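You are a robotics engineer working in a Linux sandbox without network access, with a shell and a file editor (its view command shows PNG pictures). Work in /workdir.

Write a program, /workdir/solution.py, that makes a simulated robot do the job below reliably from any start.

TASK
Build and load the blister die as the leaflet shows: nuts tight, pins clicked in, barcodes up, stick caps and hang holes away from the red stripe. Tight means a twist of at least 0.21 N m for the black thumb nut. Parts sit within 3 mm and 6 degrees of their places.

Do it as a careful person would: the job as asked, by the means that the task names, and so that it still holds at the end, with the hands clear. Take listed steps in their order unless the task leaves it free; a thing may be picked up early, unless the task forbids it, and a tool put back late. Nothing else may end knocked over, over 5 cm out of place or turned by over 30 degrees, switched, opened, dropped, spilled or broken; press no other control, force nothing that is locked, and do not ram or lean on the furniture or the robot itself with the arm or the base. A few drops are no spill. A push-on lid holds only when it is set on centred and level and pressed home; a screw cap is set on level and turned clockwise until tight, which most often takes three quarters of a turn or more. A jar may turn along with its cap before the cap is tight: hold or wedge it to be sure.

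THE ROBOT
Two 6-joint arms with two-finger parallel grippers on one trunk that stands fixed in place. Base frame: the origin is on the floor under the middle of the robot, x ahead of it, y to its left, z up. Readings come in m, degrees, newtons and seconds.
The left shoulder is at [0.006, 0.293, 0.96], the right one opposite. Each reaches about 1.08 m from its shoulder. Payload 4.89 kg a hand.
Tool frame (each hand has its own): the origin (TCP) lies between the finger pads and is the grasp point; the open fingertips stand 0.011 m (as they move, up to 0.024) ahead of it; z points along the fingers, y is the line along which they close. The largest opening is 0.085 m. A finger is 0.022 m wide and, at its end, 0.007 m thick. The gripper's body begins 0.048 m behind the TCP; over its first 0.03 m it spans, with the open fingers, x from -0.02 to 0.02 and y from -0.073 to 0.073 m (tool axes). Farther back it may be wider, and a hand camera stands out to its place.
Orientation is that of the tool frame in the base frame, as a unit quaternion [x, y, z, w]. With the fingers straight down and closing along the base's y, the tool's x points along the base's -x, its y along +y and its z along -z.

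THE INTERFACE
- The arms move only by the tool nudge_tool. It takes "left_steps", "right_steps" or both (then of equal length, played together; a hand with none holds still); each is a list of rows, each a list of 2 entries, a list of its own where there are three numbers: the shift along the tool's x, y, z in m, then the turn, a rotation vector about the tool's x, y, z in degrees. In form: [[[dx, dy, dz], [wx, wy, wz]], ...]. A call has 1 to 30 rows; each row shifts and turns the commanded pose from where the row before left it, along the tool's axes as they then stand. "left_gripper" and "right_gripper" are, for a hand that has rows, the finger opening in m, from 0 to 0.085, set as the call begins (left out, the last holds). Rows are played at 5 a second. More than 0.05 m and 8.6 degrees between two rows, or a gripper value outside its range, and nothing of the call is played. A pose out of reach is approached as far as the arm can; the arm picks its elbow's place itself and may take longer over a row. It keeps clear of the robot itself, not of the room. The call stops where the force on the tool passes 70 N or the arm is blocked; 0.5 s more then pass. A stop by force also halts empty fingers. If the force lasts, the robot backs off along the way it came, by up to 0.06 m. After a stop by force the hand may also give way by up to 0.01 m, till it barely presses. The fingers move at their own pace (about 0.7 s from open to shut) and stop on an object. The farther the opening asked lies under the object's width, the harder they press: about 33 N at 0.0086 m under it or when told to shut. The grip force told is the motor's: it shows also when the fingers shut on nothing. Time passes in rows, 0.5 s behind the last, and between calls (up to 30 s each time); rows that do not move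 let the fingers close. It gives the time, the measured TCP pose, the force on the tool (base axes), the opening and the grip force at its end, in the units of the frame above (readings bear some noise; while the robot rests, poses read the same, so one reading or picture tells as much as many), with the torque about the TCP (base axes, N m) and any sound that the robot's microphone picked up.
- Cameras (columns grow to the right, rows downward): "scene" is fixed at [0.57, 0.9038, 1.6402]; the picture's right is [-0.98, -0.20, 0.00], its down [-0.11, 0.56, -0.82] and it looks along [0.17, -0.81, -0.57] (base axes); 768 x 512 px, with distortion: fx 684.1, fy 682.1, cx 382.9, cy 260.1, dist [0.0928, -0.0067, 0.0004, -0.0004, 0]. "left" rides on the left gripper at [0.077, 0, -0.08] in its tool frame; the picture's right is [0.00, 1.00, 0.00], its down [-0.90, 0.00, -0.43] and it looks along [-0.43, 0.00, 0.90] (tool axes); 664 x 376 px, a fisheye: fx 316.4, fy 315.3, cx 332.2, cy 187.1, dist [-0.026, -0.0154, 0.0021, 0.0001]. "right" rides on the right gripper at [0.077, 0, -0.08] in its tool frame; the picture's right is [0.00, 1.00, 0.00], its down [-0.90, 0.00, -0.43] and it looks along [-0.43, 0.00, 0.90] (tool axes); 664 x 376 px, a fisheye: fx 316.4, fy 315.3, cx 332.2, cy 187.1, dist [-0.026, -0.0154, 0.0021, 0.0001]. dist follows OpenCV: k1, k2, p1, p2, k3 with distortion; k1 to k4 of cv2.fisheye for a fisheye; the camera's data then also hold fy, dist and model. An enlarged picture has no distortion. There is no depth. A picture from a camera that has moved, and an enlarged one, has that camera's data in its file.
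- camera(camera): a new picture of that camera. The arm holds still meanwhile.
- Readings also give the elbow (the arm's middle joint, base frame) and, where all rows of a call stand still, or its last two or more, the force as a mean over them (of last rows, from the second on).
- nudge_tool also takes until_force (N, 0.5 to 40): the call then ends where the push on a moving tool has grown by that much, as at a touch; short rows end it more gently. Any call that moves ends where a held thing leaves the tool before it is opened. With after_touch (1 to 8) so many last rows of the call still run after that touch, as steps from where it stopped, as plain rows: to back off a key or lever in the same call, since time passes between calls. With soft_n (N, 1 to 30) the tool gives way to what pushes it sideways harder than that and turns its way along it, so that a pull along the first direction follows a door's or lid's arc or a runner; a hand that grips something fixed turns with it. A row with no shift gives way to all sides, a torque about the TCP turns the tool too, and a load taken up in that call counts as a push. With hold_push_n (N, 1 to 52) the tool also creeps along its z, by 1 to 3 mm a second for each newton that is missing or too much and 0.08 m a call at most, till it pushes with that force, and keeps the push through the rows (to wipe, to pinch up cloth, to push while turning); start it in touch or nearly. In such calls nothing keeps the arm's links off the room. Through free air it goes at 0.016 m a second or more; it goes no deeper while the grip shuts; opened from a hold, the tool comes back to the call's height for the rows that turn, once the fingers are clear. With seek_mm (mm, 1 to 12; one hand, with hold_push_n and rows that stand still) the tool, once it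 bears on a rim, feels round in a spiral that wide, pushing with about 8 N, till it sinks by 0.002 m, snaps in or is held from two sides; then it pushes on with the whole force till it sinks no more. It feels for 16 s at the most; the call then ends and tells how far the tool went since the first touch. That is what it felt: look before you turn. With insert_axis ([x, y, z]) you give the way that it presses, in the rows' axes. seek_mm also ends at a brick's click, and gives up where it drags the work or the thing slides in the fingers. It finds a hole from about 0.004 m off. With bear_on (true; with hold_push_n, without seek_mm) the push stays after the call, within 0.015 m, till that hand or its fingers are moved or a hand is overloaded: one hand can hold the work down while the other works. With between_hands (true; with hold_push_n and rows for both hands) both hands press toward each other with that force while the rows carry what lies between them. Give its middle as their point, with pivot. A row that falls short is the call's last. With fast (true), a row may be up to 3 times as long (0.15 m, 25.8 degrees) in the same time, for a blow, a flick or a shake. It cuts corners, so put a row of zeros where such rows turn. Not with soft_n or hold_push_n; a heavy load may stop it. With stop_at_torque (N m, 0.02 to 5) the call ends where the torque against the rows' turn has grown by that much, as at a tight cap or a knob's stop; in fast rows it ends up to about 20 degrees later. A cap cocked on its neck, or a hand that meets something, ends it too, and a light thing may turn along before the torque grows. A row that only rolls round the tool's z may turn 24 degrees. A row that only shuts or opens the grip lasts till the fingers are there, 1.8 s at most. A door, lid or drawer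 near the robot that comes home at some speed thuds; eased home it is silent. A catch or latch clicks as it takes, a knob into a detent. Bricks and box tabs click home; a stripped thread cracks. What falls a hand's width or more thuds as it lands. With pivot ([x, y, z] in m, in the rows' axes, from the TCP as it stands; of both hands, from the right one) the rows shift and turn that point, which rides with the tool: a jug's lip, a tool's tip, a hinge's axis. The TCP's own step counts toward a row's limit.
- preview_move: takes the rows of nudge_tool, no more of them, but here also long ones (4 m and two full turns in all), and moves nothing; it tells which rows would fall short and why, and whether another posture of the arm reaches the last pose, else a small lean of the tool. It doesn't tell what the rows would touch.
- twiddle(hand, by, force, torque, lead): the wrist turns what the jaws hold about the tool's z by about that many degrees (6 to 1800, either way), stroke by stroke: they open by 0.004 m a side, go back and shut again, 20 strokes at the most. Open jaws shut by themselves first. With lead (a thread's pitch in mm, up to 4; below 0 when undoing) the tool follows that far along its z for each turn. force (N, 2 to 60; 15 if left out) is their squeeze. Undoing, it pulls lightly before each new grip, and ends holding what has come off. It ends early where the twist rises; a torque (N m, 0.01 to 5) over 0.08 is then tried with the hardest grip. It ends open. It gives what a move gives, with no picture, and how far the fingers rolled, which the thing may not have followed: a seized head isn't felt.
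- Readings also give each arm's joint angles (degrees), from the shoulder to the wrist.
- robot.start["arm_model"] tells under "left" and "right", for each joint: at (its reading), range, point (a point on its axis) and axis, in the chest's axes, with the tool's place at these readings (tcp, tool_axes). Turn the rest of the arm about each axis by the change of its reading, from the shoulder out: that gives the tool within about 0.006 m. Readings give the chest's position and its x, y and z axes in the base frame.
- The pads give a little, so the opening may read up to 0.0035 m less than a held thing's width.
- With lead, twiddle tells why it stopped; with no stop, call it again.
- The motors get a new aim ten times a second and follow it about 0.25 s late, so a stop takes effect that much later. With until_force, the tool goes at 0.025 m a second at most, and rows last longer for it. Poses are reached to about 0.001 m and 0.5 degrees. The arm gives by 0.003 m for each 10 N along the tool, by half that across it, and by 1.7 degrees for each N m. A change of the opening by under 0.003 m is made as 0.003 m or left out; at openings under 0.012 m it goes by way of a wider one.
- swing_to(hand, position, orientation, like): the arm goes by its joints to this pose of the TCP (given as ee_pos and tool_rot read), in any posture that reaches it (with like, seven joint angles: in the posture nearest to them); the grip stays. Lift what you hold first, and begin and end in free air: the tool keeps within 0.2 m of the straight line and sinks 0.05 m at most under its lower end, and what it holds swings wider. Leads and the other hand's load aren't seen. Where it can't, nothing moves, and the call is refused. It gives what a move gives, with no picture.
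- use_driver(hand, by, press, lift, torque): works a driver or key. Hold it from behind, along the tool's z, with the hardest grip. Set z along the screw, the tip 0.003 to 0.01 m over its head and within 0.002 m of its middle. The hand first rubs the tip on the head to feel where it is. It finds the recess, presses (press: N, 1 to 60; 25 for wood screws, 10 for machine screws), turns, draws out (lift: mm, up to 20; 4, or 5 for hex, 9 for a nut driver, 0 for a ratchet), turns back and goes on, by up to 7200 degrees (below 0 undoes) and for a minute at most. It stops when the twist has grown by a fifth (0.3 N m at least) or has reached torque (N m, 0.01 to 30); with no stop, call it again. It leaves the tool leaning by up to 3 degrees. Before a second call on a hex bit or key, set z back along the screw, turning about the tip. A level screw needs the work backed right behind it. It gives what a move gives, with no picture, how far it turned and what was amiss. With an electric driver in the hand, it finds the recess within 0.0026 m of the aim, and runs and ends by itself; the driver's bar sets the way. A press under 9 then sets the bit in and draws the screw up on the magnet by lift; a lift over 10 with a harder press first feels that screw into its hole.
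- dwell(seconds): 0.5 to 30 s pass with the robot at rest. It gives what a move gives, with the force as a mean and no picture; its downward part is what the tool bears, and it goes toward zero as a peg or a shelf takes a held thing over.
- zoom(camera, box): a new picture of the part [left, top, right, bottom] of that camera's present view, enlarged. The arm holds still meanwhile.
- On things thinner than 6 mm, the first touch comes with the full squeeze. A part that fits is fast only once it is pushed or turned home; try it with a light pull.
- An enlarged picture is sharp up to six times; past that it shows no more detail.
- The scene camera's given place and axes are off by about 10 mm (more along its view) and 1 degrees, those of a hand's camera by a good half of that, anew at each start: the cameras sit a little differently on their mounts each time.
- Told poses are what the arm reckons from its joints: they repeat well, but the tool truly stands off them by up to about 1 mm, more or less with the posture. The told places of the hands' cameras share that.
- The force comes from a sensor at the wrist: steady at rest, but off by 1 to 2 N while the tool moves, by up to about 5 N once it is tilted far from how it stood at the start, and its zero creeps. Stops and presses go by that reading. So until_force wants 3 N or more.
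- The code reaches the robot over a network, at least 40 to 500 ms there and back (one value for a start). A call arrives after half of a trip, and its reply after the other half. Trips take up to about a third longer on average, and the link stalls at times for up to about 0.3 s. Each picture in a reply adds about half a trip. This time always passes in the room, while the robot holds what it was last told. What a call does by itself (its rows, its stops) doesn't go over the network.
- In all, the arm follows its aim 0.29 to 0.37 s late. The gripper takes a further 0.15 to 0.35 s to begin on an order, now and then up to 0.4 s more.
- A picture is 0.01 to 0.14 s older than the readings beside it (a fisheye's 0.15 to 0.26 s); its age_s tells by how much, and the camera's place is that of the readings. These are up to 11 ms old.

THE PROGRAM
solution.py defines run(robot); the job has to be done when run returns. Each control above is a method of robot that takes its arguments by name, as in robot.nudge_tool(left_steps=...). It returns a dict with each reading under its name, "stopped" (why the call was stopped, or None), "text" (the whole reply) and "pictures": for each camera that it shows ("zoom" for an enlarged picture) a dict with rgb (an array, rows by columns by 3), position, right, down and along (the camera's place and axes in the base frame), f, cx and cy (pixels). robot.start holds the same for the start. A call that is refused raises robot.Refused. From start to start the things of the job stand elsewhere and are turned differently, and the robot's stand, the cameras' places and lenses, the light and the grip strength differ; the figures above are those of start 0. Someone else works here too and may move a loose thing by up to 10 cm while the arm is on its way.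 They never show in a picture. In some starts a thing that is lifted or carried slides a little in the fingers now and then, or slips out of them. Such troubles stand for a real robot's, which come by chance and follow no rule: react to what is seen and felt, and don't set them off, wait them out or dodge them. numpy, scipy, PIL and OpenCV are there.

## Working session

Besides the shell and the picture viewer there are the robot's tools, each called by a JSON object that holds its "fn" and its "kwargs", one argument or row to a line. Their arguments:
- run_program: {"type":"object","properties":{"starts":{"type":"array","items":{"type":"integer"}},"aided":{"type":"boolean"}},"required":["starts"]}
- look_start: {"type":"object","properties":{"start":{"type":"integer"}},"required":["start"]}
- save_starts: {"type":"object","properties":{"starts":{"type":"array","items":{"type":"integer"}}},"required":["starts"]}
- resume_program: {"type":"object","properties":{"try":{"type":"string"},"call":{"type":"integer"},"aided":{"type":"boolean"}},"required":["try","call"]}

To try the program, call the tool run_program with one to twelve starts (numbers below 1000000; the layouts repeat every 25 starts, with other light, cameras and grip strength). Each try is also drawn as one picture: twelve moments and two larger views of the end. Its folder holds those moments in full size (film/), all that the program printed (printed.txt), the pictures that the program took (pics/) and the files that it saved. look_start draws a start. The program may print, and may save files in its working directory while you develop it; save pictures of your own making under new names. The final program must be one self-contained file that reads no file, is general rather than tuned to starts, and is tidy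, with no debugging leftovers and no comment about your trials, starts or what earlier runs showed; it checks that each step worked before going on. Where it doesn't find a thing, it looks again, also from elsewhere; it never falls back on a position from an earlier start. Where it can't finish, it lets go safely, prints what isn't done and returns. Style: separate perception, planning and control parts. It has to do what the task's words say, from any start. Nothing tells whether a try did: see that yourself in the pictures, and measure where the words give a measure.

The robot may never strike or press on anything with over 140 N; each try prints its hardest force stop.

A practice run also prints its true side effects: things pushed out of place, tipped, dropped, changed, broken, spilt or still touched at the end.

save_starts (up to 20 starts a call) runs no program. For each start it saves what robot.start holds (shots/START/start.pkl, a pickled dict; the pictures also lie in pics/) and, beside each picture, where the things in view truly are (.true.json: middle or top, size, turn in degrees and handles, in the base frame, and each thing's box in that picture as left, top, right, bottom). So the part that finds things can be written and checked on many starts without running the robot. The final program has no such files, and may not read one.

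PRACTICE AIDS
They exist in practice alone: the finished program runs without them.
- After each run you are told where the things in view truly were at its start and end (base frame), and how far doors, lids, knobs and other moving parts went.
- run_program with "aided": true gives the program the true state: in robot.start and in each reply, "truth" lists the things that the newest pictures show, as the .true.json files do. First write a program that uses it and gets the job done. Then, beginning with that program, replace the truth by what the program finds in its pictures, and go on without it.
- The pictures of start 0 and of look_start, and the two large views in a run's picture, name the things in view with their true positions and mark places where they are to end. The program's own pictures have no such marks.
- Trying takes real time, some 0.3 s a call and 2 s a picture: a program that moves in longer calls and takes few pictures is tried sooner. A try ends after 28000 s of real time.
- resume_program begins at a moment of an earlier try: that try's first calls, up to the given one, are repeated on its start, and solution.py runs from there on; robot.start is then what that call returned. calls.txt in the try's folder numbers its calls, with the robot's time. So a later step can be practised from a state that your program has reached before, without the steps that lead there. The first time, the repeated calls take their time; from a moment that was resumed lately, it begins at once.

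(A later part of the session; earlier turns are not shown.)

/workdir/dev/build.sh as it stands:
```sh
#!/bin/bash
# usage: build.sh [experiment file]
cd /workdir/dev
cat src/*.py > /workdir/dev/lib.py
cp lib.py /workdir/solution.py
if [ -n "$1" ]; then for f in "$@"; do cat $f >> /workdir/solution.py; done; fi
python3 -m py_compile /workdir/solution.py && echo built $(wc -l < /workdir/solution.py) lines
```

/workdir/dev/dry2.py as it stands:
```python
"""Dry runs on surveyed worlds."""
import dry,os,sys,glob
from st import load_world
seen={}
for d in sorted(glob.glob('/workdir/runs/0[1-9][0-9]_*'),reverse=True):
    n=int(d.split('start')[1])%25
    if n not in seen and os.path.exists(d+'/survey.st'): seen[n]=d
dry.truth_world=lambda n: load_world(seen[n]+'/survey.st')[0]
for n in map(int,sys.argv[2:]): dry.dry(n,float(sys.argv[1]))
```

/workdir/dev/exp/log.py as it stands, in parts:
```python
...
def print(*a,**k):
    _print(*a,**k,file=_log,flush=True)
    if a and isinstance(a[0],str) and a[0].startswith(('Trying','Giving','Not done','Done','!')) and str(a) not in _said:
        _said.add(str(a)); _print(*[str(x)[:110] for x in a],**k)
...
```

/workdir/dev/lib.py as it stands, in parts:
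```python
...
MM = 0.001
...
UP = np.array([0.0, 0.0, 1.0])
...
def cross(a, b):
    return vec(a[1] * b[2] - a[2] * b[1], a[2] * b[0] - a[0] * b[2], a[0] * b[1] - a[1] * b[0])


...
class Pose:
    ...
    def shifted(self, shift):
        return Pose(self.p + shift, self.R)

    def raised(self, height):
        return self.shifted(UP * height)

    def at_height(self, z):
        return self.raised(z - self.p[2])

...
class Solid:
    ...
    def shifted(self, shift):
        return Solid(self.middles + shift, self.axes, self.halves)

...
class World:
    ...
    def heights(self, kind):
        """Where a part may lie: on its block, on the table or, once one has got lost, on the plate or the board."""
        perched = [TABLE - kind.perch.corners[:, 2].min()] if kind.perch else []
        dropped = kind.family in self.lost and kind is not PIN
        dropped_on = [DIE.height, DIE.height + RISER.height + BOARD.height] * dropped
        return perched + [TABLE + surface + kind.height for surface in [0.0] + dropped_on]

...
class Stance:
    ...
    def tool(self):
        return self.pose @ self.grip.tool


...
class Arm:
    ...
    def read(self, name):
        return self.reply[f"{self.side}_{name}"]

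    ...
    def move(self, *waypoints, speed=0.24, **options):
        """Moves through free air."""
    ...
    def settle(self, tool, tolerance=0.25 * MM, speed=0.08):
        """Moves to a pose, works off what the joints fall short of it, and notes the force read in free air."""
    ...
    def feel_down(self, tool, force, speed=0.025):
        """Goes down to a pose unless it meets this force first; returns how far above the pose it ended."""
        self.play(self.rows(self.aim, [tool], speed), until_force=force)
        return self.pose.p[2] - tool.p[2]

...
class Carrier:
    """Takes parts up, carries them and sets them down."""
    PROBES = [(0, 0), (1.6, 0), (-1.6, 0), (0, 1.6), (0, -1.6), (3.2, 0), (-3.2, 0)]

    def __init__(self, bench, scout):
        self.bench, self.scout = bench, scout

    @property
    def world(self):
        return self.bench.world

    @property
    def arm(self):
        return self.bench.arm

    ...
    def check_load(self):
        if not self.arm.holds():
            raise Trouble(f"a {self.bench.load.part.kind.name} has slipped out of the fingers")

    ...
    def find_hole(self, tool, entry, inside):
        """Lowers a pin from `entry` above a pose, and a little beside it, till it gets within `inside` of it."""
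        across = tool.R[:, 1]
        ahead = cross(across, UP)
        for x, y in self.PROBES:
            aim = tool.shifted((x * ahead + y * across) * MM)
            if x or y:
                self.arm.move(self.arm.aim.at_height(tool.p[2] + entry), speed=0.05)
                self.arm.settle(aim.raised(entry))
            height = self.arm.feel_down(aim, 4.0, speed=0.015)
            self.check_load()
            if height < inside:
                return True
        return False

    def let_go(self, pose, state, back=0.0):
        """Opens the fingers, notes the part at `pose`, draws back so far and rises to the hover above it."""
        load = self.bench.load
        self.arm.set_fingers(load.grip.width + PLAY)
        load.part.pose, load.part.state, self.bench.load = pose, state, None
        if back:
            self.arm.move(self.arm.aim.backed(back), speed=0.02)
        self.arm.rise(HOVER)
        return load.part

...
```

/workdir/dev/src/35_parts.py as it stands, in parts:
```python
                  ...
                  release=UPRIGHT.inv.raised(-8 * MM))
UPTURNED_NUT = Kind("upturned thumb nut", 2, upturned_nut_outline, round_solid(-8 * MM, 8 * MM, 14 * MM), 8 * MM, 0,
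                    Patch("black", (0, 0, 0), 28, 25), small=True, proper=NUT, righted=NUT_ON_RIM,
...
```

```bash
cd /workdir/dev; grep -n -B12 -A14 "didn't shut on a blister" /workdir/runs/031_start108/log.txt | cut -c1-170; echo; grep -n -B12 -A3 "find its hole" /workdir/runs/031_start122/log.txt | cut -c1-150; cat exp/log.py | head -120
```

```text
201-    [1191.7] w=12.0 g=42.8 ['heard: snap']
202-  push held 6.4[-4 -0 9] 5.6[-2 -4 11] 5.0[-1 1 10] 4.4[-1 -3 10] 3.9[-2 2 14] 3.4[1 -2 13] 1.6[1 1 11] 0.3[-3 -2 16] 0.3[-0 0 -2] 0.3 True
203-  seen 93 standing guide pin [0.2 0.  0. ] 0.0 (0.92 1.00)
204-= click_in_pin True 1198.1 pic 93
205-  seen 94 blister [-0.2 -0.1  0. ] -0.0 (1.00 1.00)
206-  seen 95 blister [0.2 0.1 0. ] 0.0 (0.98 1.00)
207-take blister right t=1208.3 pic=95 at [-120. -192.   19.] yaw 175 lean 0 w 50.0 cost 0.0+0.0 
208-  feel t=1210.7 d=[ 0.5  0.2 -0. ] r=[-0.5 -0.2  0.3] w=56.4 g=0.1 F=[ 0.9 -0.3  0.4]
209-  shut w=41.2 g=26.8
210-  forget blister loose [-120. -192.   19.] pic 95
211-  add blister [-120. -192.   19.] 175 pic 96
212-  scan blister True pic 96 1218.5
213:Trying again: the fingers didn't shut on a blister as they should
214-recover right [-128. -190.  181.]  False
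215-  seen 98 blister [-12.7   5.7   0. ] -1.6 (0.16 1.00)
216-  forget blister loose [-119. -192.   19.] pic 98
217-  add blister [-143. -155.   19.] 173 pic 99
218-  scan blister True pic 99 1230.1
219-  take: plan anew 1230.1 99
220-  seen 100 blister [ 0.2 -0.4  0. ] -0.2 (0.78 1.00)
221-  seen 101 blister [-0.1  0.3  0. ] -0.0 (0.71 1.00)
222-  forget blister loose [-143. -154.   19.] pic 101
223-  add blister [-143. -155.   19.] 173 pic 102
224-  scan blister True pic 102 1245.4
225-  take: plan anew 1245.4 102
226-  seen 103 blister [-0.1 -0.5  0. ] -0.1 (0.80 1.00)
227-  seen 104 blister [0. 0. 0.] -0.1 (0.78 1.00)

213-  seen 112 standing guide pin [-0.8  1.3  0. ] 0.0 (0.95 1.00)
214-  seen 113 standing guide pin [-0.2 -0.2  0. ] 0.0 (1.00 1.00)
215-take standing guide pin right t=1139.7 pic=113 at [-157.  -17.    0.] yaw 0 lean 0 w 11.8 cost 0.0+1.0 
216-  feel t=1141.6 d=[-0.3  0.   0. ] r=[ 0.1 -0.1 -0.1] w=17.1 g=0.1 F=[-0.1 -0.9  0.3]
217-  shut w=12.0 g=40.2
218-  feel t=1153.8 d=[-0.8 -0.1  7.6] r=[-0.1 -0.4  0.3] w=12.0 g=39.9 F=[-0.1 -0.2  0.1]
219-  feel t=1160.4 d=[-0.4  0.2  7.4] r=[ 0.5  0.  -0.2] w=12.0 g=40.0 F=[ 0.  -0.6  1. ]
220-  feel t=1167.0 d=[-0.8  0.2  7.6] r=[-0.   0.2 -0.2] w=12.0 g=39.9 F=[ 0.5 -0.8  1. ]
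221-  feel t=1173.5 d=[ 0.2 -0.2  7.5] r=[0.5 0.  0.3] w=12.0 g=39.8 F=[ 0.3 -0.9  0.4]
222-  feel t=1180.1 d=[-0.3 -0.2  7.5] r=[-0.1 -0.4  0.3] w=12.0 g=39.5 F=[ 0.7 -0.5  0.6]
223-  feel t=1186.7 d=[ 0.6 -0.2  7.5] r=[-0.   0.2  0.1] w=12.0 g=40.1 F=[-0.4 -0.9  0.8]
224-  feel t=1193.3 d=[0.1 0.  7.4] r=[-0.   0.2  0.1] w=12.0 g=40.1 F=[ 0.2 -0.6  0.4]
225:Trying again: a guide pin doesn't find its hole in the board
226-recover right [-48.  71.  69.] load True
227-lay down at [-156.  -17.    0.]
228-  feel t=1206.6 d=[ 0.4 -0.8 -0.1] r=[0.2 0.  0.2] w=12.0 g=40.1 F=[ 0.3 -0.4  0.2]

import sys, builtins, traceback
_log=open('log.txt','w'); _print=builtins.print; _said=set()
def print(*a,**k):
    _print(*a,**k,file=_log,flush=True)
    if a and isinstance(a[0],str) and a[0].startswith(('Trying','Giving','Not done','Done','!')) and str(a) not in _said:
        _said.add(str(a)); _print(*[str(x)[:110] for x in a],**k)
def wrap_method(cls,name,before=None,after=None):
    f=getattr(cls,name)
    def g(self,*a,**k):
        if before: before(self,*a,**k)
        r=f(self,*a,**k)
        if after: after(self,r,*a,**k)
        return r
    setattr(cls,name,g)
def _call(self,reply,control,**k):
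    if control!='nudge_tool': return
    LAST_T[0]=reply['time']
    ex=[l[:90] for l in extra_text(reply) if 'as much as was asked' not in l and 'amount asked' not in l]
    if ex: print(f"    [{reply['time']}] w={reply[self.side+'_grip_width']*1000:.1f} g={reply[self.side+'_finger_force']}",ex)
wrap_method(Arm,'call',after=_call)
def brief(arm,tag,ref):
    d=(arm.pose.p-ref.p)*1000
    print(f"  {tag} t={arm.reply['time']} d={d.round(1)} r={turn_of(arm.pose.R@ref.R.T).round(1)} w={arm.opening*1000:.1f} g={arm.read('finger_force')} F={arm.force}")
REF=[None]; B=[None]
wrap_method(Bench,'__init__',after=lambda b,r,*a: B.__setitem__(0,b))
def D(p): return (B[0].world.die.inv(p)*1000).round()
wrap_method(Arm,'feel_down',after=lambda s,r,tool,*a,**k: (REF.__setitem__(0,tool),brief(s,'feel',tool)))
wrap_method(Arm,'seek',after=lambda s,r,*a,**k: brief(s,'seek',REF[0]))
wrap_method(Arm,'can_follow',after=lambda s,r,*a,**k: r or print('  preview says no',s.reply['time']))
_move=Arm.move
def _logged_move(self,*w,**k):
    try: return _move(self,*w,**k)
    except Trouble as t: print('  move trouble',t,fmt(w[-1].inv@self.pose),self.reply['time']); raise
Arm.move=_logged_move
def _take0(c,part,stance):
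    print(f"take {part.kind.name} {c.arm.side} t={c.arm.reply['time']} pic={_n[0]} at {D(part.pose.p)} yaw {part.pose.yaw:.0f} lean {stance.tool.lean:.0f} w {stance.grip.width*1000:.1f} cost {stance.grip.cost:.1f}+{stance.cost:.1f}",'exit' if stance.exit.any() else '')
wrap_method(Carrier,'shut_on',before=_take0)
wrap_method(Arm,'set_fingers',after=lambda a,r,o: a.read('finger_force')>0.7 and o!=25*MM and o!=16*MM and print(f"  shut w={a.opening*1000:.1f} g={a.read('finger_force')}"))
wrap_method(Carrier,'take',after=lambda c,r,*a: r or print('  take: plan anew',c.arm.reply['time'],_n[0]))
_fit_load=fit_load
def fit_load(picture,kind,pose,squeeze):
    r=_fit_load(picture,kind,pose,squeeze)
    if r is not pose: print('  ! load slid',_n[0],kind.name,fmt(pose.inv@r))
    return r
_refit=World.refit; LOGFIT=[None]
def _logged_refit(W,picture,part):
    f=_refit(W,picture,part)
    if LOGFIT[0] is part:
        d=part.pose.inv@f.pose; print(f'  seen {_n[0]} {part.kind.name} {(d.p*1000).round(1)} {d.yaw:.1f} ({f.share:.2f} {f.sight:.2f})')
    return f
World.refit=_logged_refit
for _m in ('sits','inspect'): wrap_method(Scout,_m,before=lambda s,part: LOGFIT.__setitem__(0,part),after=lambda s,r,part: LOGFIT.__setitem__(0,None))
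TW=[]
wrap_method(Arm,'roll',after=lambda a,r,angle,*x,**k: TW.append(int(round(a.twist*100))) if angle==3.0 else None)
wrap_method(Job,'draw_up',before=lambda j,idle: TW.clear(),after=lambda j,r,idle: print('  draw_up',r,idle,TW,'z',round((j.arm.pose.p[2]-0.752)*1000,1)))
wrap_method(Job,'regrip',after=lambda j,r,*a: print('  regrip',round(j.arm.opening*1000,1),j.arm.read('finger_force'),'z',round((j.arm.pose.p[2]-0.752)*1000,1)))
PRESS=[False,None]
wrap_method(Job,'work_in',before=lambda j,s,t,h: (PRESS.__setitem__(0,[]),PRESS.__setitem__(1,t)),after=lambda j,r,*p: (print('  push','held' if p[2]<30 else 'top',' '.join(PRESS[0]),round(r*1000,1),j.arm.heard('snap')),PRESS.__setitem__(0,False)))
wrap_method(Arm,'play',after=lambda a,r,poses,*x,**k: PRESS[0].append('%.1f[%.0f %.0f %.0f]'%((a.pose.p[2]-PRESS[1].p[2])*1000,*(a.force-a.idle))) if PRESS[0] is not False else None)
def _persist(j,r,action,*a):
    if j.world: dump_state(j.bench,f"t{int(now(j.bench)):04d}")
    print('=',action.__name__,r,now(j.bench),'pic',_n[0])
wrap_method(Job,'persist',after=_persist)
wrap_method(Scout,'survey',after=lambda s,r: (dump_state(s.bench,'survey'),print('! survey' if any(s.world.missing(k) for k in LOOSE_KINDS) else 'survey',s.world.die.p,{k.name:s.world.missing(k) for k in LOOSE_KINDS if s.world.missing(k)})))
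wrap_method(Scout,'search',before=lambda s,k: print('search',k.name,'pic',_n[0]))
wrap_method(Scout,'scan',after=lambda s,r,k,l: print('  scan',k.name,r,'pic',_n[0],now(s.bench)))
wrap_method(Scout,'examine',before=lambda s,l: print('  examine',D(l[0]),'pic',_n[0]))
wrap_method(World,'pin_at',after=lambda W,r,m,a: print('  pin_at',D(m),a.round(2),r.kind.name))
wrap_method(World,'forget',before=lambda W,p: print('  forget',p.kind.name,p.state,D(p.pose.p),'pic',_n[0]))
wrap_method(World,'add',before=lambda W,p: LAST_T[0]>150 and print('  add',p.kind.name,D(p.pose.p),round(p.pose.yaw),'pic',_n[0]))
wrap_method(Carrier,'lay_down',before=lambda c: print('lay down at',D(c.bench.load.target.pose.p)))
wrap_method(Carrier,'recover',before=lambda c: print('recover',c.arm.side,c.world and D(c.arm.pose.p),'load' if c.bench.load else '',c.arm.pressing))
```

```bash
cd /workdir/dev; cat src/55_grips.py src/57_relay.py src/60_paths.py
```

```text
# ----------------------------------------------------------------------------
# Planning: grips
# ----------------------------------------------------------------------------

PLAY = 6 * MM                   # how much wider than a part the fingers stand before they shut and after they let go
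HOVER = 60 * MM                 # how high over a grip the hand looks, and how far it then moves straight down and up
LAST_LOOK = 25 * MM             # the height of its last look on the way down
CAMERA = mm(77, 0, -80)


@dataclass(frozen=True, eq=False)
class Grip:
    tool: Pose                  # in the part's frame
    width: float                # of the part between the pads
    shut: float                 # the opening asked for while it is held
    cost: float
    exact: bool = True          # otherwise it only serves to lay the part somewhere else
    grounded: bool = False      # whether the fingertips go down till they touch what the part lies on


def pinch(point, depth, width, yaw, tilt):
    """The tool pose whose pads are centred on a level line through `point` and reach `depth` below it."""
    side, slope = np.sign(tilt), np.radians(abs(tilt))
    chord = min(0.022 / np.cos(slope), depth / max(np.sin(slope) * np.cos(slope), 1e-9))
    top = vec(0.011 * side, 0, fingertip(width) - depth / np.cos(slope))
    on_pad = top + chord / 2 * vec(-side * np.cos(slope), 0, np.sin(slope))
    return hand_pose(point, yaw, tilt) @ Pose(-on_pad, np.eye(3))


def pinches(width, squeeze, points, depths, yaws, tilts, **traits):
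    """Grips in all combinations; lengths are in mm, and each table maps its choices to their costs."""
    return [Grip(pinch(mm(*point), depth * MM, width * MM, yaw, tilt), width * MM, (width - squeeze) * MM,
                 points[point] + depths[depth] + yaws[yaw] + tilts[tilt], **traits)
            for point, depth, yaw, tilt in product(points, depths, yaws, tilts)]


def along(z, costs):
    """Points on a part's length at height `z`, to either side of its middle."""
    return {(side * x, 0, z): cost for x, cost in costs.items() for side in (1, -1)}


def racking_grips():
    """Grips on a lying pin that leave most of its shank free."""
    grips = pinches(11.8, 11, {(0, 0, 0): 0}, {5.9: 0}, {180: 0}, {12: 0.2, 16: 0, 20: 0.2, 24: 0.8}, grounded=True)
    starts = [Solid.of(*hand_boxes(grip.width)[:1]).at(grip.tool).corners[:, 0].min() for grip in grips]
    return [replace(grip, tool=grip.tool.shifted(vec(-2.5 * MM - start, 0, 0))) for grip, start in zip(grips, starts)]


def skew_grips():
    """Grips on a lying pin at any angle, which get it away from a wall; also shallow ones with little play."""
    grips, corners = [], np.concatenate([PIN_HEAD, PIN_SHANK]) / MM
    for yaw in (yaw for yaw in np.arange(0, 360, 7.5) if yaw % 15 == 0 or abs(wrap(yaw, 180)) > 60):
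        ahead, across = heading(yaw), heading(yaw + 90)
        low, high = (corners @ across).min(), (corners @ across).max()
        skew = abs(wrap(yaw, 180))
        middle = (low + high) / 2 * across + 5.4 * ahead[0] * ahead
        points = {tuple(middle + shift * ahead): 1 + abs(shift) / 4 + (2.5 if 0 < skew < 80 else skew / 60)
                  for shift in (0, -3, 3, -5.5, 5.5, -7.5, 7.5)}
        for width, depth, cost in ((high - low, 5.9, 0), (high - low - 2.5, 2.6, 2)):
            grips += pinches(width, width - 0.8, points, {depth: cost}, {yaw: 0}, SLANTS,
                             exact=False, grounded=not cost)
    return grips


EITHER_WAY = {0: 0, 180: 0}
SLANTS = {tilt: abs(tilt) / 20 for tilt in (0, 10, -10, 20, -20, 28, -30, -40)}
GRIPS = {
    RISER: pinches(24, 12, along(-12, {0: 0, 20: 1.5}), {7: 0, -2: 2}, EITHER_WAY, SLANTS),
    BOARD: pinches(35.6, 12, {(7, 0, -5): 0}, {3.5: 0}, EITHER_WAY, SLANTS),
    NUT: pinches(28, 12, {(0, 0, -8): 0, (0, 0, -2): 2, **along(-8, {5: 3})}, {4.5: 0}, {0: 0}, SLANTS),
    STANDING_PIN: pinches(11.8, 11, {(0, 0, 8): 0}, {5: 0}, {0: 0}, SLANTS),
    STRAY_PIN: skew_grips(),
    STICK: pinches(24, 4, {(0, 0, 0): 0}, {3.5: 0}, EITHER_WAY, SLANTS),
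    BLISTER: pinches(50, 6, along(-0.5, {0: 0, 15: 1}), {6.5: 0}, EITHER_WAY, SLANTS),
    CARD: pinches(58, 2.2, along(-0.3, {0: 0, 15: 1, 26: 2.5}), {5.5: 0}, EITHER_WAY, SLANTS),
}
GRIPS[PIN] = racking_grips() + GRIPS[STRAY_PIN]
GRIPS[TIPPED_RISER] = (pinches(24, 12, {(0, 0, -3): 0}, {4: 0}, EITHER_WAY, {0: 0, 10: 0.5, -10: 0.5})
                       + [replace(grip, exact=False) for grip in GRIPS[RISER]])
QUARTER_TURN = {36: 0, 32: 0.3, 39: 0.3}       # the slants from which the hand can tip a thing over forward
NUT_LIFTS = pinches(28, 12, {(0, 0, 0): 0}, {4.5: 0}, EITHER_WAY, SLANTS, exact=False)
GRIPS[UPTURNED_NUT] = pinches(28, 12, {(-4, 0, 0): 0}, {6: 0}, {0: 0}, QUARTER_TURN) + NUT_LIFTS
GRIPS[NUT_ON_RIM] = pinches(28, 12, {(-8.5, 0, 0): 0}, {10.5: 0}, {0: 0}, QUARTER_TURN) + NUT_LIFTS
# The shut fingertips on a standing pin's flat tip.
PRESSES = [Grip(hand_pose(mm(0, 0, 18.8 + 3.2 * np.tan(np.radians(abs(tilt)))), 0, tilt).backed(fingertip(0.0)),
                0.0, 0.0, 5 * cost) for tilt, cost in SLANTS.items()]


def likenesses(kind, pose):
    """The poses at which a part can be handled as if it were at `pose`, each with the cost of doing so."""
    if kind is STICK:
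        return [(pose @ Pose(vec(0, 0, 0), turn(vec(roll, 0, 0))), abs(roll) / 14) for roll in (0, 10, -10, 20, -20)]
    if kind is STRAY_PIN:
        return [(Pose.level(*pose(PIN_MIDDLE), pose.yaw) @ Pose.level(*-PIN_MIDDLE), 0.0)]
    upright = kind.period == 0 or abs(pose.R[2, 0]) > 0.9
    return [(Pose(pose.p, spin(yaw) @ pose.R), 0.0) for yaw in range(0, 360, 12 if upright else kind.period)]


def way_out(kind, pose, obstacles):
    """The least shift that gets a flat part out from under what overhangs it; none if nothing does."""
    solid = kind.solid.at(pose)
    roof = obstacles.above(solid.corners[:, 2].max())
    column = solid.grown(UP * HOVER / 2).shifted(UP * HOVER / 2)
    if not kind.small and column.clearance(roof) < 2 * MM:
        shifts = sorted(product(range(5, 50, 5), range(0, 360, 30)), key=lambda s: s[0] + abs(wrap(s[1], 180)) / 10)
        for shift in (distance * MM * heading(pose.yaw + angle) + UP * 3 * MM for distance, angle in shifts):
            if column.shifted(shift).clearance(roof) > 4 * MM and solid.shifted(shift).clearance(obstacles) > 2 * MM:
                return shift
    return vec(0, 0, 0)


@dataclass(frozen=True, eq=False)
class Stance:
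    """A grip on a part that stands at `pose`, from where it can rise after the shift `exit`."""
    grip: Grip
    pose: Pose
    exit: np.ndarray
    cost: float

    @property
    def tool(self):
        return self.pose @ self.grip.tool


class Site:
    """A place of a part, with the ways in which one arm can hold it there. Some parts may be thought away."""

    def __init__(self, reach, world, kind, pose, *without, grips=None):
        self.reach, self.kind, self.pose = reach, kind, pose
        self.table, self.obstacles = world.table, world.obstacles(*without).near(pose.p, 0.5)
        self.grips = sorted(grips or GRIPS[kind], key=lambda grip: grip.cost)
        self.poses, self.exit, self.known = likenesses(kind, pose), way_out(kind, pose, self.obstacles), {}

    @classmethod
    def source(cls, reach, world, part, *without, grips=None):
        return cls(reach, world, part.kind, part.pose, part, *without, grips=grips)

    @classmethod
    def seat(cls, reach, world, kind, pose):
        return cls(reach, world, kind, pose, grips=[grip for grip in GRIPS[kind] if grip.exact])

    def stance(self, grip):
        """The cheapest stance with this grip, or None."""
        if grip not in self.known:
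            self.known[grip] = next(self.stances(grip), None)
        return self.known[grip]

    def first_stance(self):
        """The cheapest stance with the cheapest grip that has one, or None."""
        return next(filter(None, map(self.stance, self.grips)), None)

    def stances(self, grip):
        """The stances with this grip from which the hand can rise, the cheapest first."""
        hand, clear = Solid.of(*hand_boxes(grip.width + PLAY)), []
        for stance in sorted(self.within_reach(grip), key=lambda stance: stance.cost):
            while clear and clear[0].cost <= stance.cost:
                yield clear.pop(0)
            gap = self.gap(hand, stance)
            if gap > 0.8 * MM:
                blind = self.obstacles.hides(stance.pose.p + UP * 4 * MM, stance.tool.raised(LAST_LOOK)(CAMERA))
                clear.append(replace(stance, cost=stance.cost + max(0.0, 2 - gap / (3 * MM)) + 1.5 * blind))
                clear.sort(key=lambda stance: stance.cost)
        yield from clear

    @property
    def rises(self):
        """Where the hand gets to, from a stance, on its way down and up."""
        starts = [vec(0, 0, 0)] + [self.exit] * bool(self.exit.any())
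        return [start + UP * rise for rise in (0, HOVER, HOVER / 3) for start in starts]

    def within_reach(self, grip):
        for pose, cost in self.poses:
            tool = pose @ grip.tool
            margin = min(self.reach.margin(tool.shifted(rise)) for rise in self.rises)
            if margin > 3 * MM:
                roll = abs(self.reach.solve(tool)[1])
                yield Stance(grip, pose, self.exit, cost + roll / 180 + max(0.0, 1 - margin / (25 * MM)))

    def gap(self, hand, stance):
        """The least gap to other things on the way to and from a stance; 0 if the table is in the way."""
        hand, gap = self.reach.with_wrist(hand, stance.tool.raised(stance.grip.grounded * MM)), 1.0
        if hand.clearance(self.table) < 0.8 * MM:
            return 0.0
        for rise in self.rises:
            if gap > 0:
                gap = min(gap, hand.shifted(rise).clearance(self.obstacles))
        return gap


@dataclass(frozen=True, eq=False)
class Transfer:
    """One arm takes a part at one site and sets it down at another."""
    pick: Stance
    target: Site
    cost: float


def plan_transfer(source, target, failed=()):
    """The cheapest transfer between two sites of one arm, or None; grips that have failed cost more."""
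    best, shared = None, set(source.grips)
    for grip in (grip for grip in target.grips if grip in shared):
        if best and grip.cost >= best.cost:
            break
        first, second = sorted((source, target), key=lambda site: grip not in site.known)
        if first.stance(grip) and second.stance(grip):
            pick, place = source.stance(grip), target.stance(grip)
            transfer = Transfer(pick, target, grip.cost + pick.cost + place.cost + failed.count(grip))
            if not best or transfer.cost < best.cost:
                best = transfer
    return best


# ----------------------------------------------------------------------------
# Planning: handing a part on by way of the table, and clearing the way to it
# ----------------------------------------------------------------------------

def table_places(world, part, kind, room=12 * MM):
    """Poses on the bare table, with so much room round them, for a part that is to lie as this kind; handiest first."""
    obstacles = world.obstacles(part)
    side = np.sign(world.die.inv(part.pose.p)[1])
    spots = [mm(x, y, 0) for x in range(-200, 120, 25) for y in range(-500, 501, 25)]
    spots.sort(key=lambda spot: np.linalg.norm(spot - mm(-150, 200 * side, 0)))
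    yaws = sorted(range(-180, 180, 30), key=abs) if kind.period else [0]
    on_table = world.table.grown(mm(-30, -150, 100))
    for spot in spots:
        middle = world.die(spot) * vec(1, 1, 0) + UP * (TABLE + kind.height)
        if obstacles.distance(middle) > 30 * MM and on_table.distance(middle) < -min(kind.solid.halves[0, 0], 0.03):
            for pose in (Pose(middle, world.die.R @ spin(yaw)) for yaw in yaws if -90 <= yaw < 90 or kind.period > 180):
                if kind.solid.at(pose).clearance(obstacles) > room:
                    yield pose


def block_places(world, card):
    """Poses for a card on a card block, as it can't be taken up from the bare table; the nearest first."""
    obstacles = world.obstacles(card)
    parts = Solid.union(part.solid for part in world.parts if part is not card)
    blocks = [block for block in world.fixtures[1:] if len(block.middles) == 1]
    for block in sorted(blocks, key=lambda block: block.distance(card.pose.p)):
        middle = Pose(block.middles[0], block.axes[0]).at_height(world.heights(CARD)[0])
        for x, yaw in product((0, 18, -18, 35, -35), sorted(range(-180, 180, 30), key=abs)):
            pose = middle @ Pose.level(x * MM, 0, 0, yaw)
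            solid = CARD.solid.at(pose)
            if min(solid.clearance(parts), solid.shifted(UP * 5 * MM).clearance(obstacles)) > 4 * MM:
                yield pose


def plan_relay(reaches, world, part, onward, keep_clear=Solid.of(), tries=150):
    """The stop to which some arm can take a part so that the first arm can go on from there; or None.

    `onward` gives the first arm's plan from a stop, or None."""
    kind = part.kind if part.kind.righted else part.kind.family
    able = [source for source in (Site.source(reach, world, part) for reach in reaches) if source.first_stance()]
    places = block_places(world, part) if kind is CARD else table_places(world, part, kind)
    plans = []
    for pose in islice((pose for pose in places if kind.solid.at(pose).clearance(keep_clear) > 0), tries * bool(able)):
        stops = {reach: Site(reach, world, kind, pose, part) for reach in reaches}
        plan = None if stops[reaches[0]].exit.any() else onward(stops[reaches[0]])
        for source in able if plan else []:
            if transfer := plan_transfer(source, stops[source.reach], part.failed):
                plans.append((transfer.cost + plan.cost, stops[source.reach]))
        if len(plans) >= 12:
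            break
    return min(plans, key=lambda plan: plan[0])[1] if plans else None


def plan_clearance(reaches, world, part):
    """A loose neighbour that keeps the hands from a part, and a stop for it out of the way; or None."""
    room = part.solid.grown(mm(27, 27, 60))
    neighbours = [other for other in world.loose(*LOOSE_KINDS, *UPSET_KINDS, STRAY_PIN)
                  if other is not part and other.solid.clearance(room) < 28 * MM]
    neighbours.sort(key=lambda other: other.solid.clearance(part.solid))
    for other in neighbours:
        if any(Site.source(reach, world, part, other).first_stance() for reach in reaches):
            if stop := plan_relay(reaches, world, other, Site.first_stance, room):
                return other, stop
    return None


def plan_rescue(reaches, world):
    """A part that the built die would keep the hands from, and a stop for it farther off; or None."""
    future, room = world.once_built(), BUILT_DIE.grown(35 * MM).at(world.die)
    for part in world.loose(*PLAIN_KINDS):
        if not any(Site.source(reach, future, part).first_stance() for reach in reaches):
            if part.solid.clearance(room) < 0 and (stop := plan_relay(reaches, world, part, Site.first_stance, room)):
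                return part, stop
    return None


def plan_errand(reaches, world, parts, targets):
    """Which part to take next and where to: one of `parts` to a target or to a stop, or one in the way; or None.

    What has fallen on the die has to go first. Then the easiest goes, but for pins beside the rack, which get hard
    to reach as it fills."""
    def onward(source, failed=()):
        return next(filter(None, (plan_transfer(source, target, failed) for target in targets)), None)

    def rank(part):
        from_rack = np.linalg.norm(world.die(RACK_HOLES) - part.pose.p, axis=1).min()
        return not (part.kind.family is PIN and from_rack < 90 * MM), direct[part].cost if direct[part] else np.inf

    parts = [part for part in parts if world.is_on_die(part)] or parts
    direct = {part: onward(Site.source(reaches[0], world, part), part.failed) for part in parts}
    for part in sorted(parts, key=rank):
        if target := direct[part].target if direct[part] else plan_relay(reaches, world, part, onward):
            return part, target
    return next(filter(None, (plan_clearance(reaches, world, part) for part in parts)), None)


# ----------------------------------------------------------------------------
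# Planning: views and routes
# ----------------------------------------------------------------------------

CRUISE = TABLE + 95 * MM        # nothing of an empty hand comes lower than this on a longer move
LOW_CRUISE = TABLE + 50 * MM    # nor of a loaded one, which keeps low so that a slip does no harm


def view_of(reach, lens, world, target, yaw, slant, distance):
    """A tool pose from which the camera faces `target`, leaning outward as far as the reach needs; or None."""
    hinge = np.cross(-UP, unit((target - reach.base) * vec(1, 1, 0)))
    hand = Solid.of(*hand_boxes(0.085))
    for lean in range(0, 60, 5):
        tool = Pose(vec(0, 0, 0), turn(hinge * lean) @ hand_pose(target, yaw, slant).R)
        tool = tool.shifted(target - (tool @ lens.mount)(UP * distance))
        if (reach.margin(tool) > 10 * MM and hand.at(tool).corners[:, 2].min() > CRUISE - 10 * MM
                and hand.at(tool).clearance(world.backdrop) > 15 * MM):
            return tool
    return None


def line_is_clear(reach, body, room, start, end, gap):
    """Whether a straight move stays within reach and keeps `gap` from the room, or what its ends leave of it."""
    gap = min(gap, *(reach.with_wrist(body, pose).clearance(room) - 2 * MM for pose in (start, end)))
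    margin = min(0.0, reach.margin(start), reach.margin(end)) - 1 * MM
    return all(reach.margin(pose) > margin and reach.with_wrist(body, pose).clearance(room) > gap
               for pose in reach.line(start, end, 20 * MM, 6.0))


def routes(reach, world, body, start, end, loaded):
    """Lists of waypoints that take `body`, given in the tool frame, from start to end by a clear way."""
    def waypoint(pose, lift, pull):
        """Above a pose and nearer to the robot; a load stays over the table."""
        if loaded:
            pull = np.clip(world.die.inv(pose.p)[0] + 190 * MM, 0.0, pull)
        lift += max(0.0, floor - body.at(pose).corners[:, 2].min())
        return pose.shifted(UP * lift + pull * unit((reach.base - pose.p) * vec(1, 1, 0)))

    room, floor = Solid.union([world.table, world.obstacles()]), LOW_CRUISE if loaded else CRUISE
    distance, angle = start.gap(end)
    if distance < 50 * MM and angle < 30 and line_is_clear(reach, body, room, start, end, 10 * MM):
        yield [end]
    for lift, pull in sorted(product((0, 0.025, 0.05, 0.08, 0.12), (0, 0.03, 0.07, 0.15)), key=sum):
        waypoints = [start, waypoint(start, lift, pull), waypoint(end, lift, pull), end]
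        lowest = min(body.at(pose).corners[:, 2].min() for pose in reach.line(*waypoints[1:3], 40 * MM, 10.0))
        if (lowest > floor - 10 * MM and min(reach.margin(pose) for pose in waypoints[1:3]) > 0
                and all(line_is_clear(reach, body, room, a, b, 15 * MM) for a, b in zip(waypoints, waypoints[1:]))):
            yield waypoints[1:]
```

```bash
cd /workdir/runs; for d in 02[0-9]_* 03*; do grep -A3 "^take blister" $d/log.txt 2>/dev/null | grep -E "shut w|\[.*w=" | sed "s/^/$d /" | cut -c1-110; done | awk '{print $1,$2,$3,$4,$5,$6}' | tail -90; sed -n 227,260p 031_start108/log.txt | cut -c1-150
```

```text
022_start71 feel t=1307.3 d=[ 0.1 -0.6
022_start74 feel t=1301.3 d=[-0.1 0.6 -0.1]
022_start74 shut w=45.1 g=3.4  
022_start74 feel t=1317.8 d=[0.1 0.1 0.3]
022_start74 feel t=1364.6 d=[ 0.2 0.8
022_start74 shut w=45.1 g=4.2  
022_start74 feel t=1381.7 d=[0.4 0.3 0.7]
023_start4 feel t=136.3 d=[ 0.1 -0.6
025_start73 feel t=1370.3 d=[ 0. 0.1
025_start73 [1372.5] w=47.9 g=1.4 ['stopped in
025_start73 [1373.5] w=46.5 g=7.0 ['stopped in
025_start73 feel t=1393.5 d=[-0.1 -0.2 0.7]
025_start73 [1395.5] w=47.2 g=10.4 ['stopped in
025_start73 shut w=43.9 g=5.2  
025_start73 feel t=1426.8 d=[0.5 0.6 0.1]
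025_start73 [1428.7] w=46.9 g=10.4 ['stopped in
025_start73 [1430.0] w=52.1 g=1.7 ['stopped in
025_start73 feel t=1446.3 d=[-0.1 0.7 0.7]
025_start73 [1448.3] w=47.2 g=2.3 ['stopped in
025_start73 feel t=1468.5 d=[-0.6 0.5 1.1]
025_start84 feel t=1215.8 d=[-0.3 -0.2 0.1]
025_start84 [1218.0] w=47.3 g=2.0 ['stopped in
025_start84 [1219.5] w=46.5 g=1.3 ['stopped in
025_start84 feel t=1243.8 d=[-0. -0.1 -0.2]
025_start84 shut w=45.1 g=2.6  
025_start84 feel t=1260.1 d=[0.2 0.1 0.6]
025_start84 feel t=1278.7 d=[ 0.1 -0.3
025_start84 shut w=45.1 g=4.1  
025_start84 feel t=1296.6 d=[-0.1 0. 0.6]
031_start105 feel t=1244.2 d=[-0.2 0.9 0.3]
031_start105 [1246.4] w=53.6 g=0.1 ['stopped in
031_start105 shut w=44.5 g=5.4  
031_start105 feel t=1279.4 d=[ 0.3 -0.7
031_start105 [1281.8] w=47.2 g=2.0 ['stopped in
031_start105 shut w=44.5 g=5.5  
031_start108 feel t=1210.7 d=[ 0.5 0.2
031_start108 shut w=41.2 g=26.8  
031_start108 feel t=1258.0 d=[-1. 0.2 -0.1]
031_start108 shut w=44.9 g=3.8  
031_start108 feel t=1273.3 d=[ 0.3 -0.7
031_start108 feel t=1290.8 d=[ 0.5 -0.7
031_start108 shut w=44.4 g=5.1  
031_start108 feel t=1308.0 d=[0.3 0.2 0.6]
031_start110 feel t=1330.1 d=[-0.3 0.7 -0.6]
031_start110 [1332.4] w=45.5 g=3.8 ['stopped in
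031_start110 shut w=45.1 g=3.1  
031_start110 feel t=1362.8 d=[-0.3 0. -0.1]
031_start110 shut w=45.1 g=3.8  
031_start110 feel t=1377.4 d=[-0.1 -0.8 -0.1]
031_start111 feel t=1139.1 d=[-0.4 0.3 -0.4]
031_start111 shut w=44.6 g=6.1  
031_start111 feel t=1152.6 d=[-0.3 -0.2 0.3]
031_start111 feel t=1167.3 d=[-0. 0.3 -0.5]
031_start111 shut w=45.2 g=4.1  
031_start111 [1170.2] w=43.9 g=0.1 ['stopped in
031_start111 feel t=1186.2 d=[0.3 0.1 0.4]
031_start111 shut w=45.2 g=3.8  
031_start111 feel t=1197.8 d=[ 0.4 -0.1
031_start114 feel t=1260.7 d=[-0.2 -0.9 0.3]
031_start114 [1262.9] w=50.0 g=2.0 ['stopped in
031_start114 shut w=45.6 g=3.3  
031_start114 feel t=1298.8 d=[-0. -0.3 -0.8]
031_start114 shut w=45.2 g=3.7  
031_start114 feel t=1317.5 d=[-0.6 -0.2 0.
031_start118 feel t=1208.8 d=[-1. 0.5 -0.4]
031_start118 shut w=44.5 g=4.7  
031_start118 feel t=1222.6 d=[ 0.3 -0.1
031_start118 feel t=1238.7 d=[0.1 0.1 0.4]
031_start118 shut w=45.2 g=2.7  
031_start118 feel t=1254.3 d=[-0. -0.3 0.4]
031_start121 feel t=1298.8 d=[ 0.5 0.2
031_start121 [1300.8] w=47.7 g=6.9 ['stopped in
031_start121 [1302.1] w=47.1 g=1.8 ['stopped in
031_start121 feel t=1332.2 d=[-0.4 0.1 -0.3]
031_start121 [1334.2] w=46.7 g=1.5 ['stopped in
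031_start121 shut w=44.8 g=2.9  
031_start122 feel t=1265.0 d=[-0.2 0.2 -0.1]
031_start122 [1267.0] w=45.1 g=9.3 ['stopped in
031_start122 shut w=44.0 g=3.9  
031_start122 feel t=1298.7 d=[ 0.4 -0.4
031_start122 shut w=45.1 g=3.1  
031_start122 feel t=1312.8 d=[-0.2 -0.2 0.7]
031_start124 feel t=297.3 d=[-0.2 0.4 -0.3]
031_start124 shut w=45.6 g=3.6  
031_start124 feel t=955.9 d=[-0.7 -0.1 -0.4]
031_start124 shut w=44.4 g=3.7  
031_start124 feel t=970.6 d=[0.5 0.5 0.3]
031_start124 feel t=984.4 d=[-1. -0. 0.8]
031_start124 shut w=45.3 g=2.9  
031_start124 feel t=998.1 d=[-0.6 0.3 0.3]
  seen 104 blister [0. 0. 0.] -0.1 (0.78 1.00)
take blister right t=1255.6 pic=104 at [-143. -154.   19.] yaw 173 lean 0 w 50.0 cost 0.0+0.0 
  feel t=1258.0 d=[-1.   0.2 -0.1] r=[-0.1  0.  -0.2] w=55.9 g=0.1 F=[ 1.1 -1.   0. ]
  shut w=44.9 g=3.8
  feel t=1273.3 d=[ 0.3 -0.7  0.3] r=[ 0.   0.  -0.3] w=44.9 g=2.8 F=[ 1.4 -1.1  1.4]
  seen 106 blister [ 0.3 -0.3  0. ] -0.2 (0.70 1.00)
= load_blister True 1277.8 pic 106
  seen 107 blister [-0.7 -0.6  0. ] 0.1 (1.00 1.00)
  seen 108 blister [-0.1 -0.2  0. ] 0.0 (1.00 1.00)
take blister right t=1288.4 pic=108 at [-167. -319.   19.] yaw 65 lean 0 w 50.0 cost 0.0+0.5 
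  feel t=1290.8 d=[ 0.5 -0.7 -0.3] r=[-0.1  0.2  0.3] w=56.4 g=0.1 F=[ 1.  -0.1  0.4]
  shut w=44.4 g=5.1
  feel t=1308.0 d=[0.3 0.2 0.6] r=[ 0.1 -0.2  0.2] w=44.4 g=5.0 F=[ 1.3 -0.5  0.8]
  seen 110 blister [0.  0.4 0. ] 0.1 (0.76 1.00)
= load_blister True 1312.5 pic 110
  seen 111 glue stick [-0.1 -0.1  0. ] -0.0 (0.88 1.00)
  seen 112 glue stick [0.3 0.2 0. ] -0.1 (0.78 1.00)
take glue stick right t=1324.3 pic=112 at [  19. -436.    0.] yaw -111 lean 0 w 24.0 cost 0.0+0.5 
  feel t=1326.8 d=[-0.5  0.3 -0. ] r=[-0.4 -0.3 -0.4] w=29.9 g=0.1 F=[ 0.6 -0.9 -0.2]
  shut w=23.9 g=19.8
  feel t=1343.5 d=[0.2 0.5 0.1] r=[-0.2 -0.3  0.1] w=23.9 g=20.5 F=[ 1.8 -0.5 -0.1]
  seen 114 glue stick [3.9 1.2 0. ] -0.1 (0.91 1.00)
= load_stick True 1348.0 pic 114
  seen 115 glue stick [-0.4  0.3  0. ] 0.1 (0.92 1.00)
  seen 116 glue stick [0.3 0.2 0. ] 0.1 (0.85 1.00)
take glue stick right t=1360.8 pic=116 at [-152. -446.    0.] yaw -159 lean 0 w 24.0 cost 0.0+0.7 
  feel t=1363.3 d=[-0.1 -0.3 -0.1] r=[ 0.1 -0.3  0.1] w=29.9 g=0.0 F=[ 1.2 -0.8  0.4]
  shut w=23.9 g=20.1
  feel t=1380.8 d=[-0.2 -0.6  0.2] r=[-0.  -0.   0.2] w=23.9 g=19.4 F=[ 0.4 -1.4 -0.4]
  seen 118 glue stick [ 3.5 -0.   0. ] -0.3 (0.90 1.00)
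= load_stick True 1385.7 pic 118
  seen 119 card [ 0.5 -0.1  0. ] 0.0 (1.00 1.00)
  seen 120 card [-0.1 -0.1  0. ] -0.0 (1.00 1.00)
take card right t=1395.7 pic=120 at [  62. -236.    7.] yaw -15 lean 0 w 58.0 cost 0.0+0.0 
```

```bash
cd /workdir/dev; python3 - <<'E'
p='src/75_handling.py'; s=open(p).read()
s=s.replace('''    PROBES = [(0, 0), (1.6, 0), (-1.6, 0), (0, 1.6), (0, -1.6), (3.2, 0), (-3.2, 0)]
''','''    PROBES, PROBE_STEP = 13, 1.6 * MM
''')
old=s[s.index('        across = tool.R[:, 1]\n'):s.index('    def let_go(')]
new='''        across, heights = tool.R[:, 1], {}
        ahead = cross(across, UP)
        while len(heights) < self.PROBES:
            x, y = next_probe(heights)
            aim = tool.shifted((x * ahead + y * across) * self.PROBE_STEP)
            if heights:
                self.arm.move(self.arm.aim.at_height(tool.p[2] + entry), speed=0.05)
                self.arm.settle(aim.raised(entry))
            heights[x, y] = self.arm.feel_down(aim, 4.0, speed=0.015)
            self.check_load()
            if heights[x, y] < inside:
                return True
        return False

'''
s=s.replace(old,new)
open(p,'w').write(s)
p='src/55_grips.py'; s=open(p).read()
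s=s.replace('''@dataclass(frozen=True, eq=False)
class Stance:''','''def next_probe(heights):
    """The grid spot at which to feel next for a hole: near the aim, or beside a spot where the pin sank deeper."""
    def promise(spot):
        dips = [max(heights.values()) - height - 0.35 * MM for tried, height in heights.items()
                if abs(spot[0] - tried[0]) + abs(spot[1] - tried[1]) == 1]
        return max([0.0, *dips]) / (0.3 * MM) - np.hypot(spot[0], 1.2 * spot[1])

    return max((spot for spot in product(range(-2, 3), repeat=2) if spot not in heights), key=promise)


@dataclass(frozen=True, eq=False)
class Stance:''')
open(p,'w').write(s)
E
grep -n '"a {\|f"a \| a {' src/*.py | cut -c1-170
./build.sh; python3 - <<'E'
import sys; sys.path.insert(0,'/workdir/dev')
from lib import *
for hole in [(9,9),(-1.2,-1.0),(0.3,1.6)]:
    h={}
    while len(h)<13:
        s=next_probe(h); d=np.hypot(s[0]-hole[0],s[1]-hole[1]); h[s]=(8-max(0,1.3-d)*1.6)*MM
        if d<0.6: break
    print(list(h))
E
```

```text
src/72_bench.py:172:            raise OutOfReach(f"a {kind.family.name} is not to be found")
src/72_bench.py:212:                raise Trouble(f"a {part.kind.name} doesn't sit where it should")
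src/75_handling.py:32:                raise Trouble(f"a {kind.name} has gone missing")
src/75_handling.py:109:            raise Trouble(f"the fingers met something beside a {part.kind.name}")
src/75_handling.py:114:            raise Trouble(f"the fingers didn't shut on a {part.kind.name} as they should")
src/75_handling.py:118:            raise Trouble(f"a {self.bench.load.part.kind.name} has slipped out of the fingers")
src/75_handling.py:139:        raise Trouble(f"there is no clear way for a {load.part.kind.name}")
src/75_handling.py:174:            raise Trouble(f"something lies where a {load.part.kind.name} is to be laid down")
src/80_job.py:105:        raise Trouble(f"a {kind.name} doesn't go over the studs")
src/80_job.py:226:            raise Trouble(f"a {kind.name} doesn't go into its nest")
built 2331 lines
[(0, 0), (-1, 0), (1, 0), (0, -1), (0, 1), (-1, -1), (-1, 1), (1, -1), (1, 1), (-2, 0), (2, 0), (-2, -1), (-2, 1)]
[(0, 0), (-1, 0), (1, 0), (0, -1), (0, 1), (-1, -1)]
[(0, 0), (-1, 0), (1, 0), (0, -1), (0, 1), (-1, 1), (1, 1), (0, 2)]
```

```bash
cd /workdir/dev; sed -i 's/Kind("upturned thumb nut", 2,/Kind("flipped thumb nut", 2,/' src/35_parts.py; ./build.sh; awk 'length>120' /workdir/solution.py; (time python3 dry2.py 0.1 0 7) 2>&1 | tail -8; cp -r src snaps/src_032; ./build.sh exp/dbg.py exp/log.py; df -h /workdir | tail -1; du -sh /workdir/runs
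```

```text
built 2331 lines
   drop at [-132. -270.   -6.] guide pin
Trying again: a guide pin has slipped out of the fingers
Trying again: a glue stick has slipped out of the fingers
7 undone [] sim 1713s calls 884 cpu 61s hits [] []

real	1m21.404s
user	1m21.473s
sys	0m0.100s
built 2456 lines
/dev/vda        252G  4.2G   77G   6% /
2.7G	/workdir/runs
```

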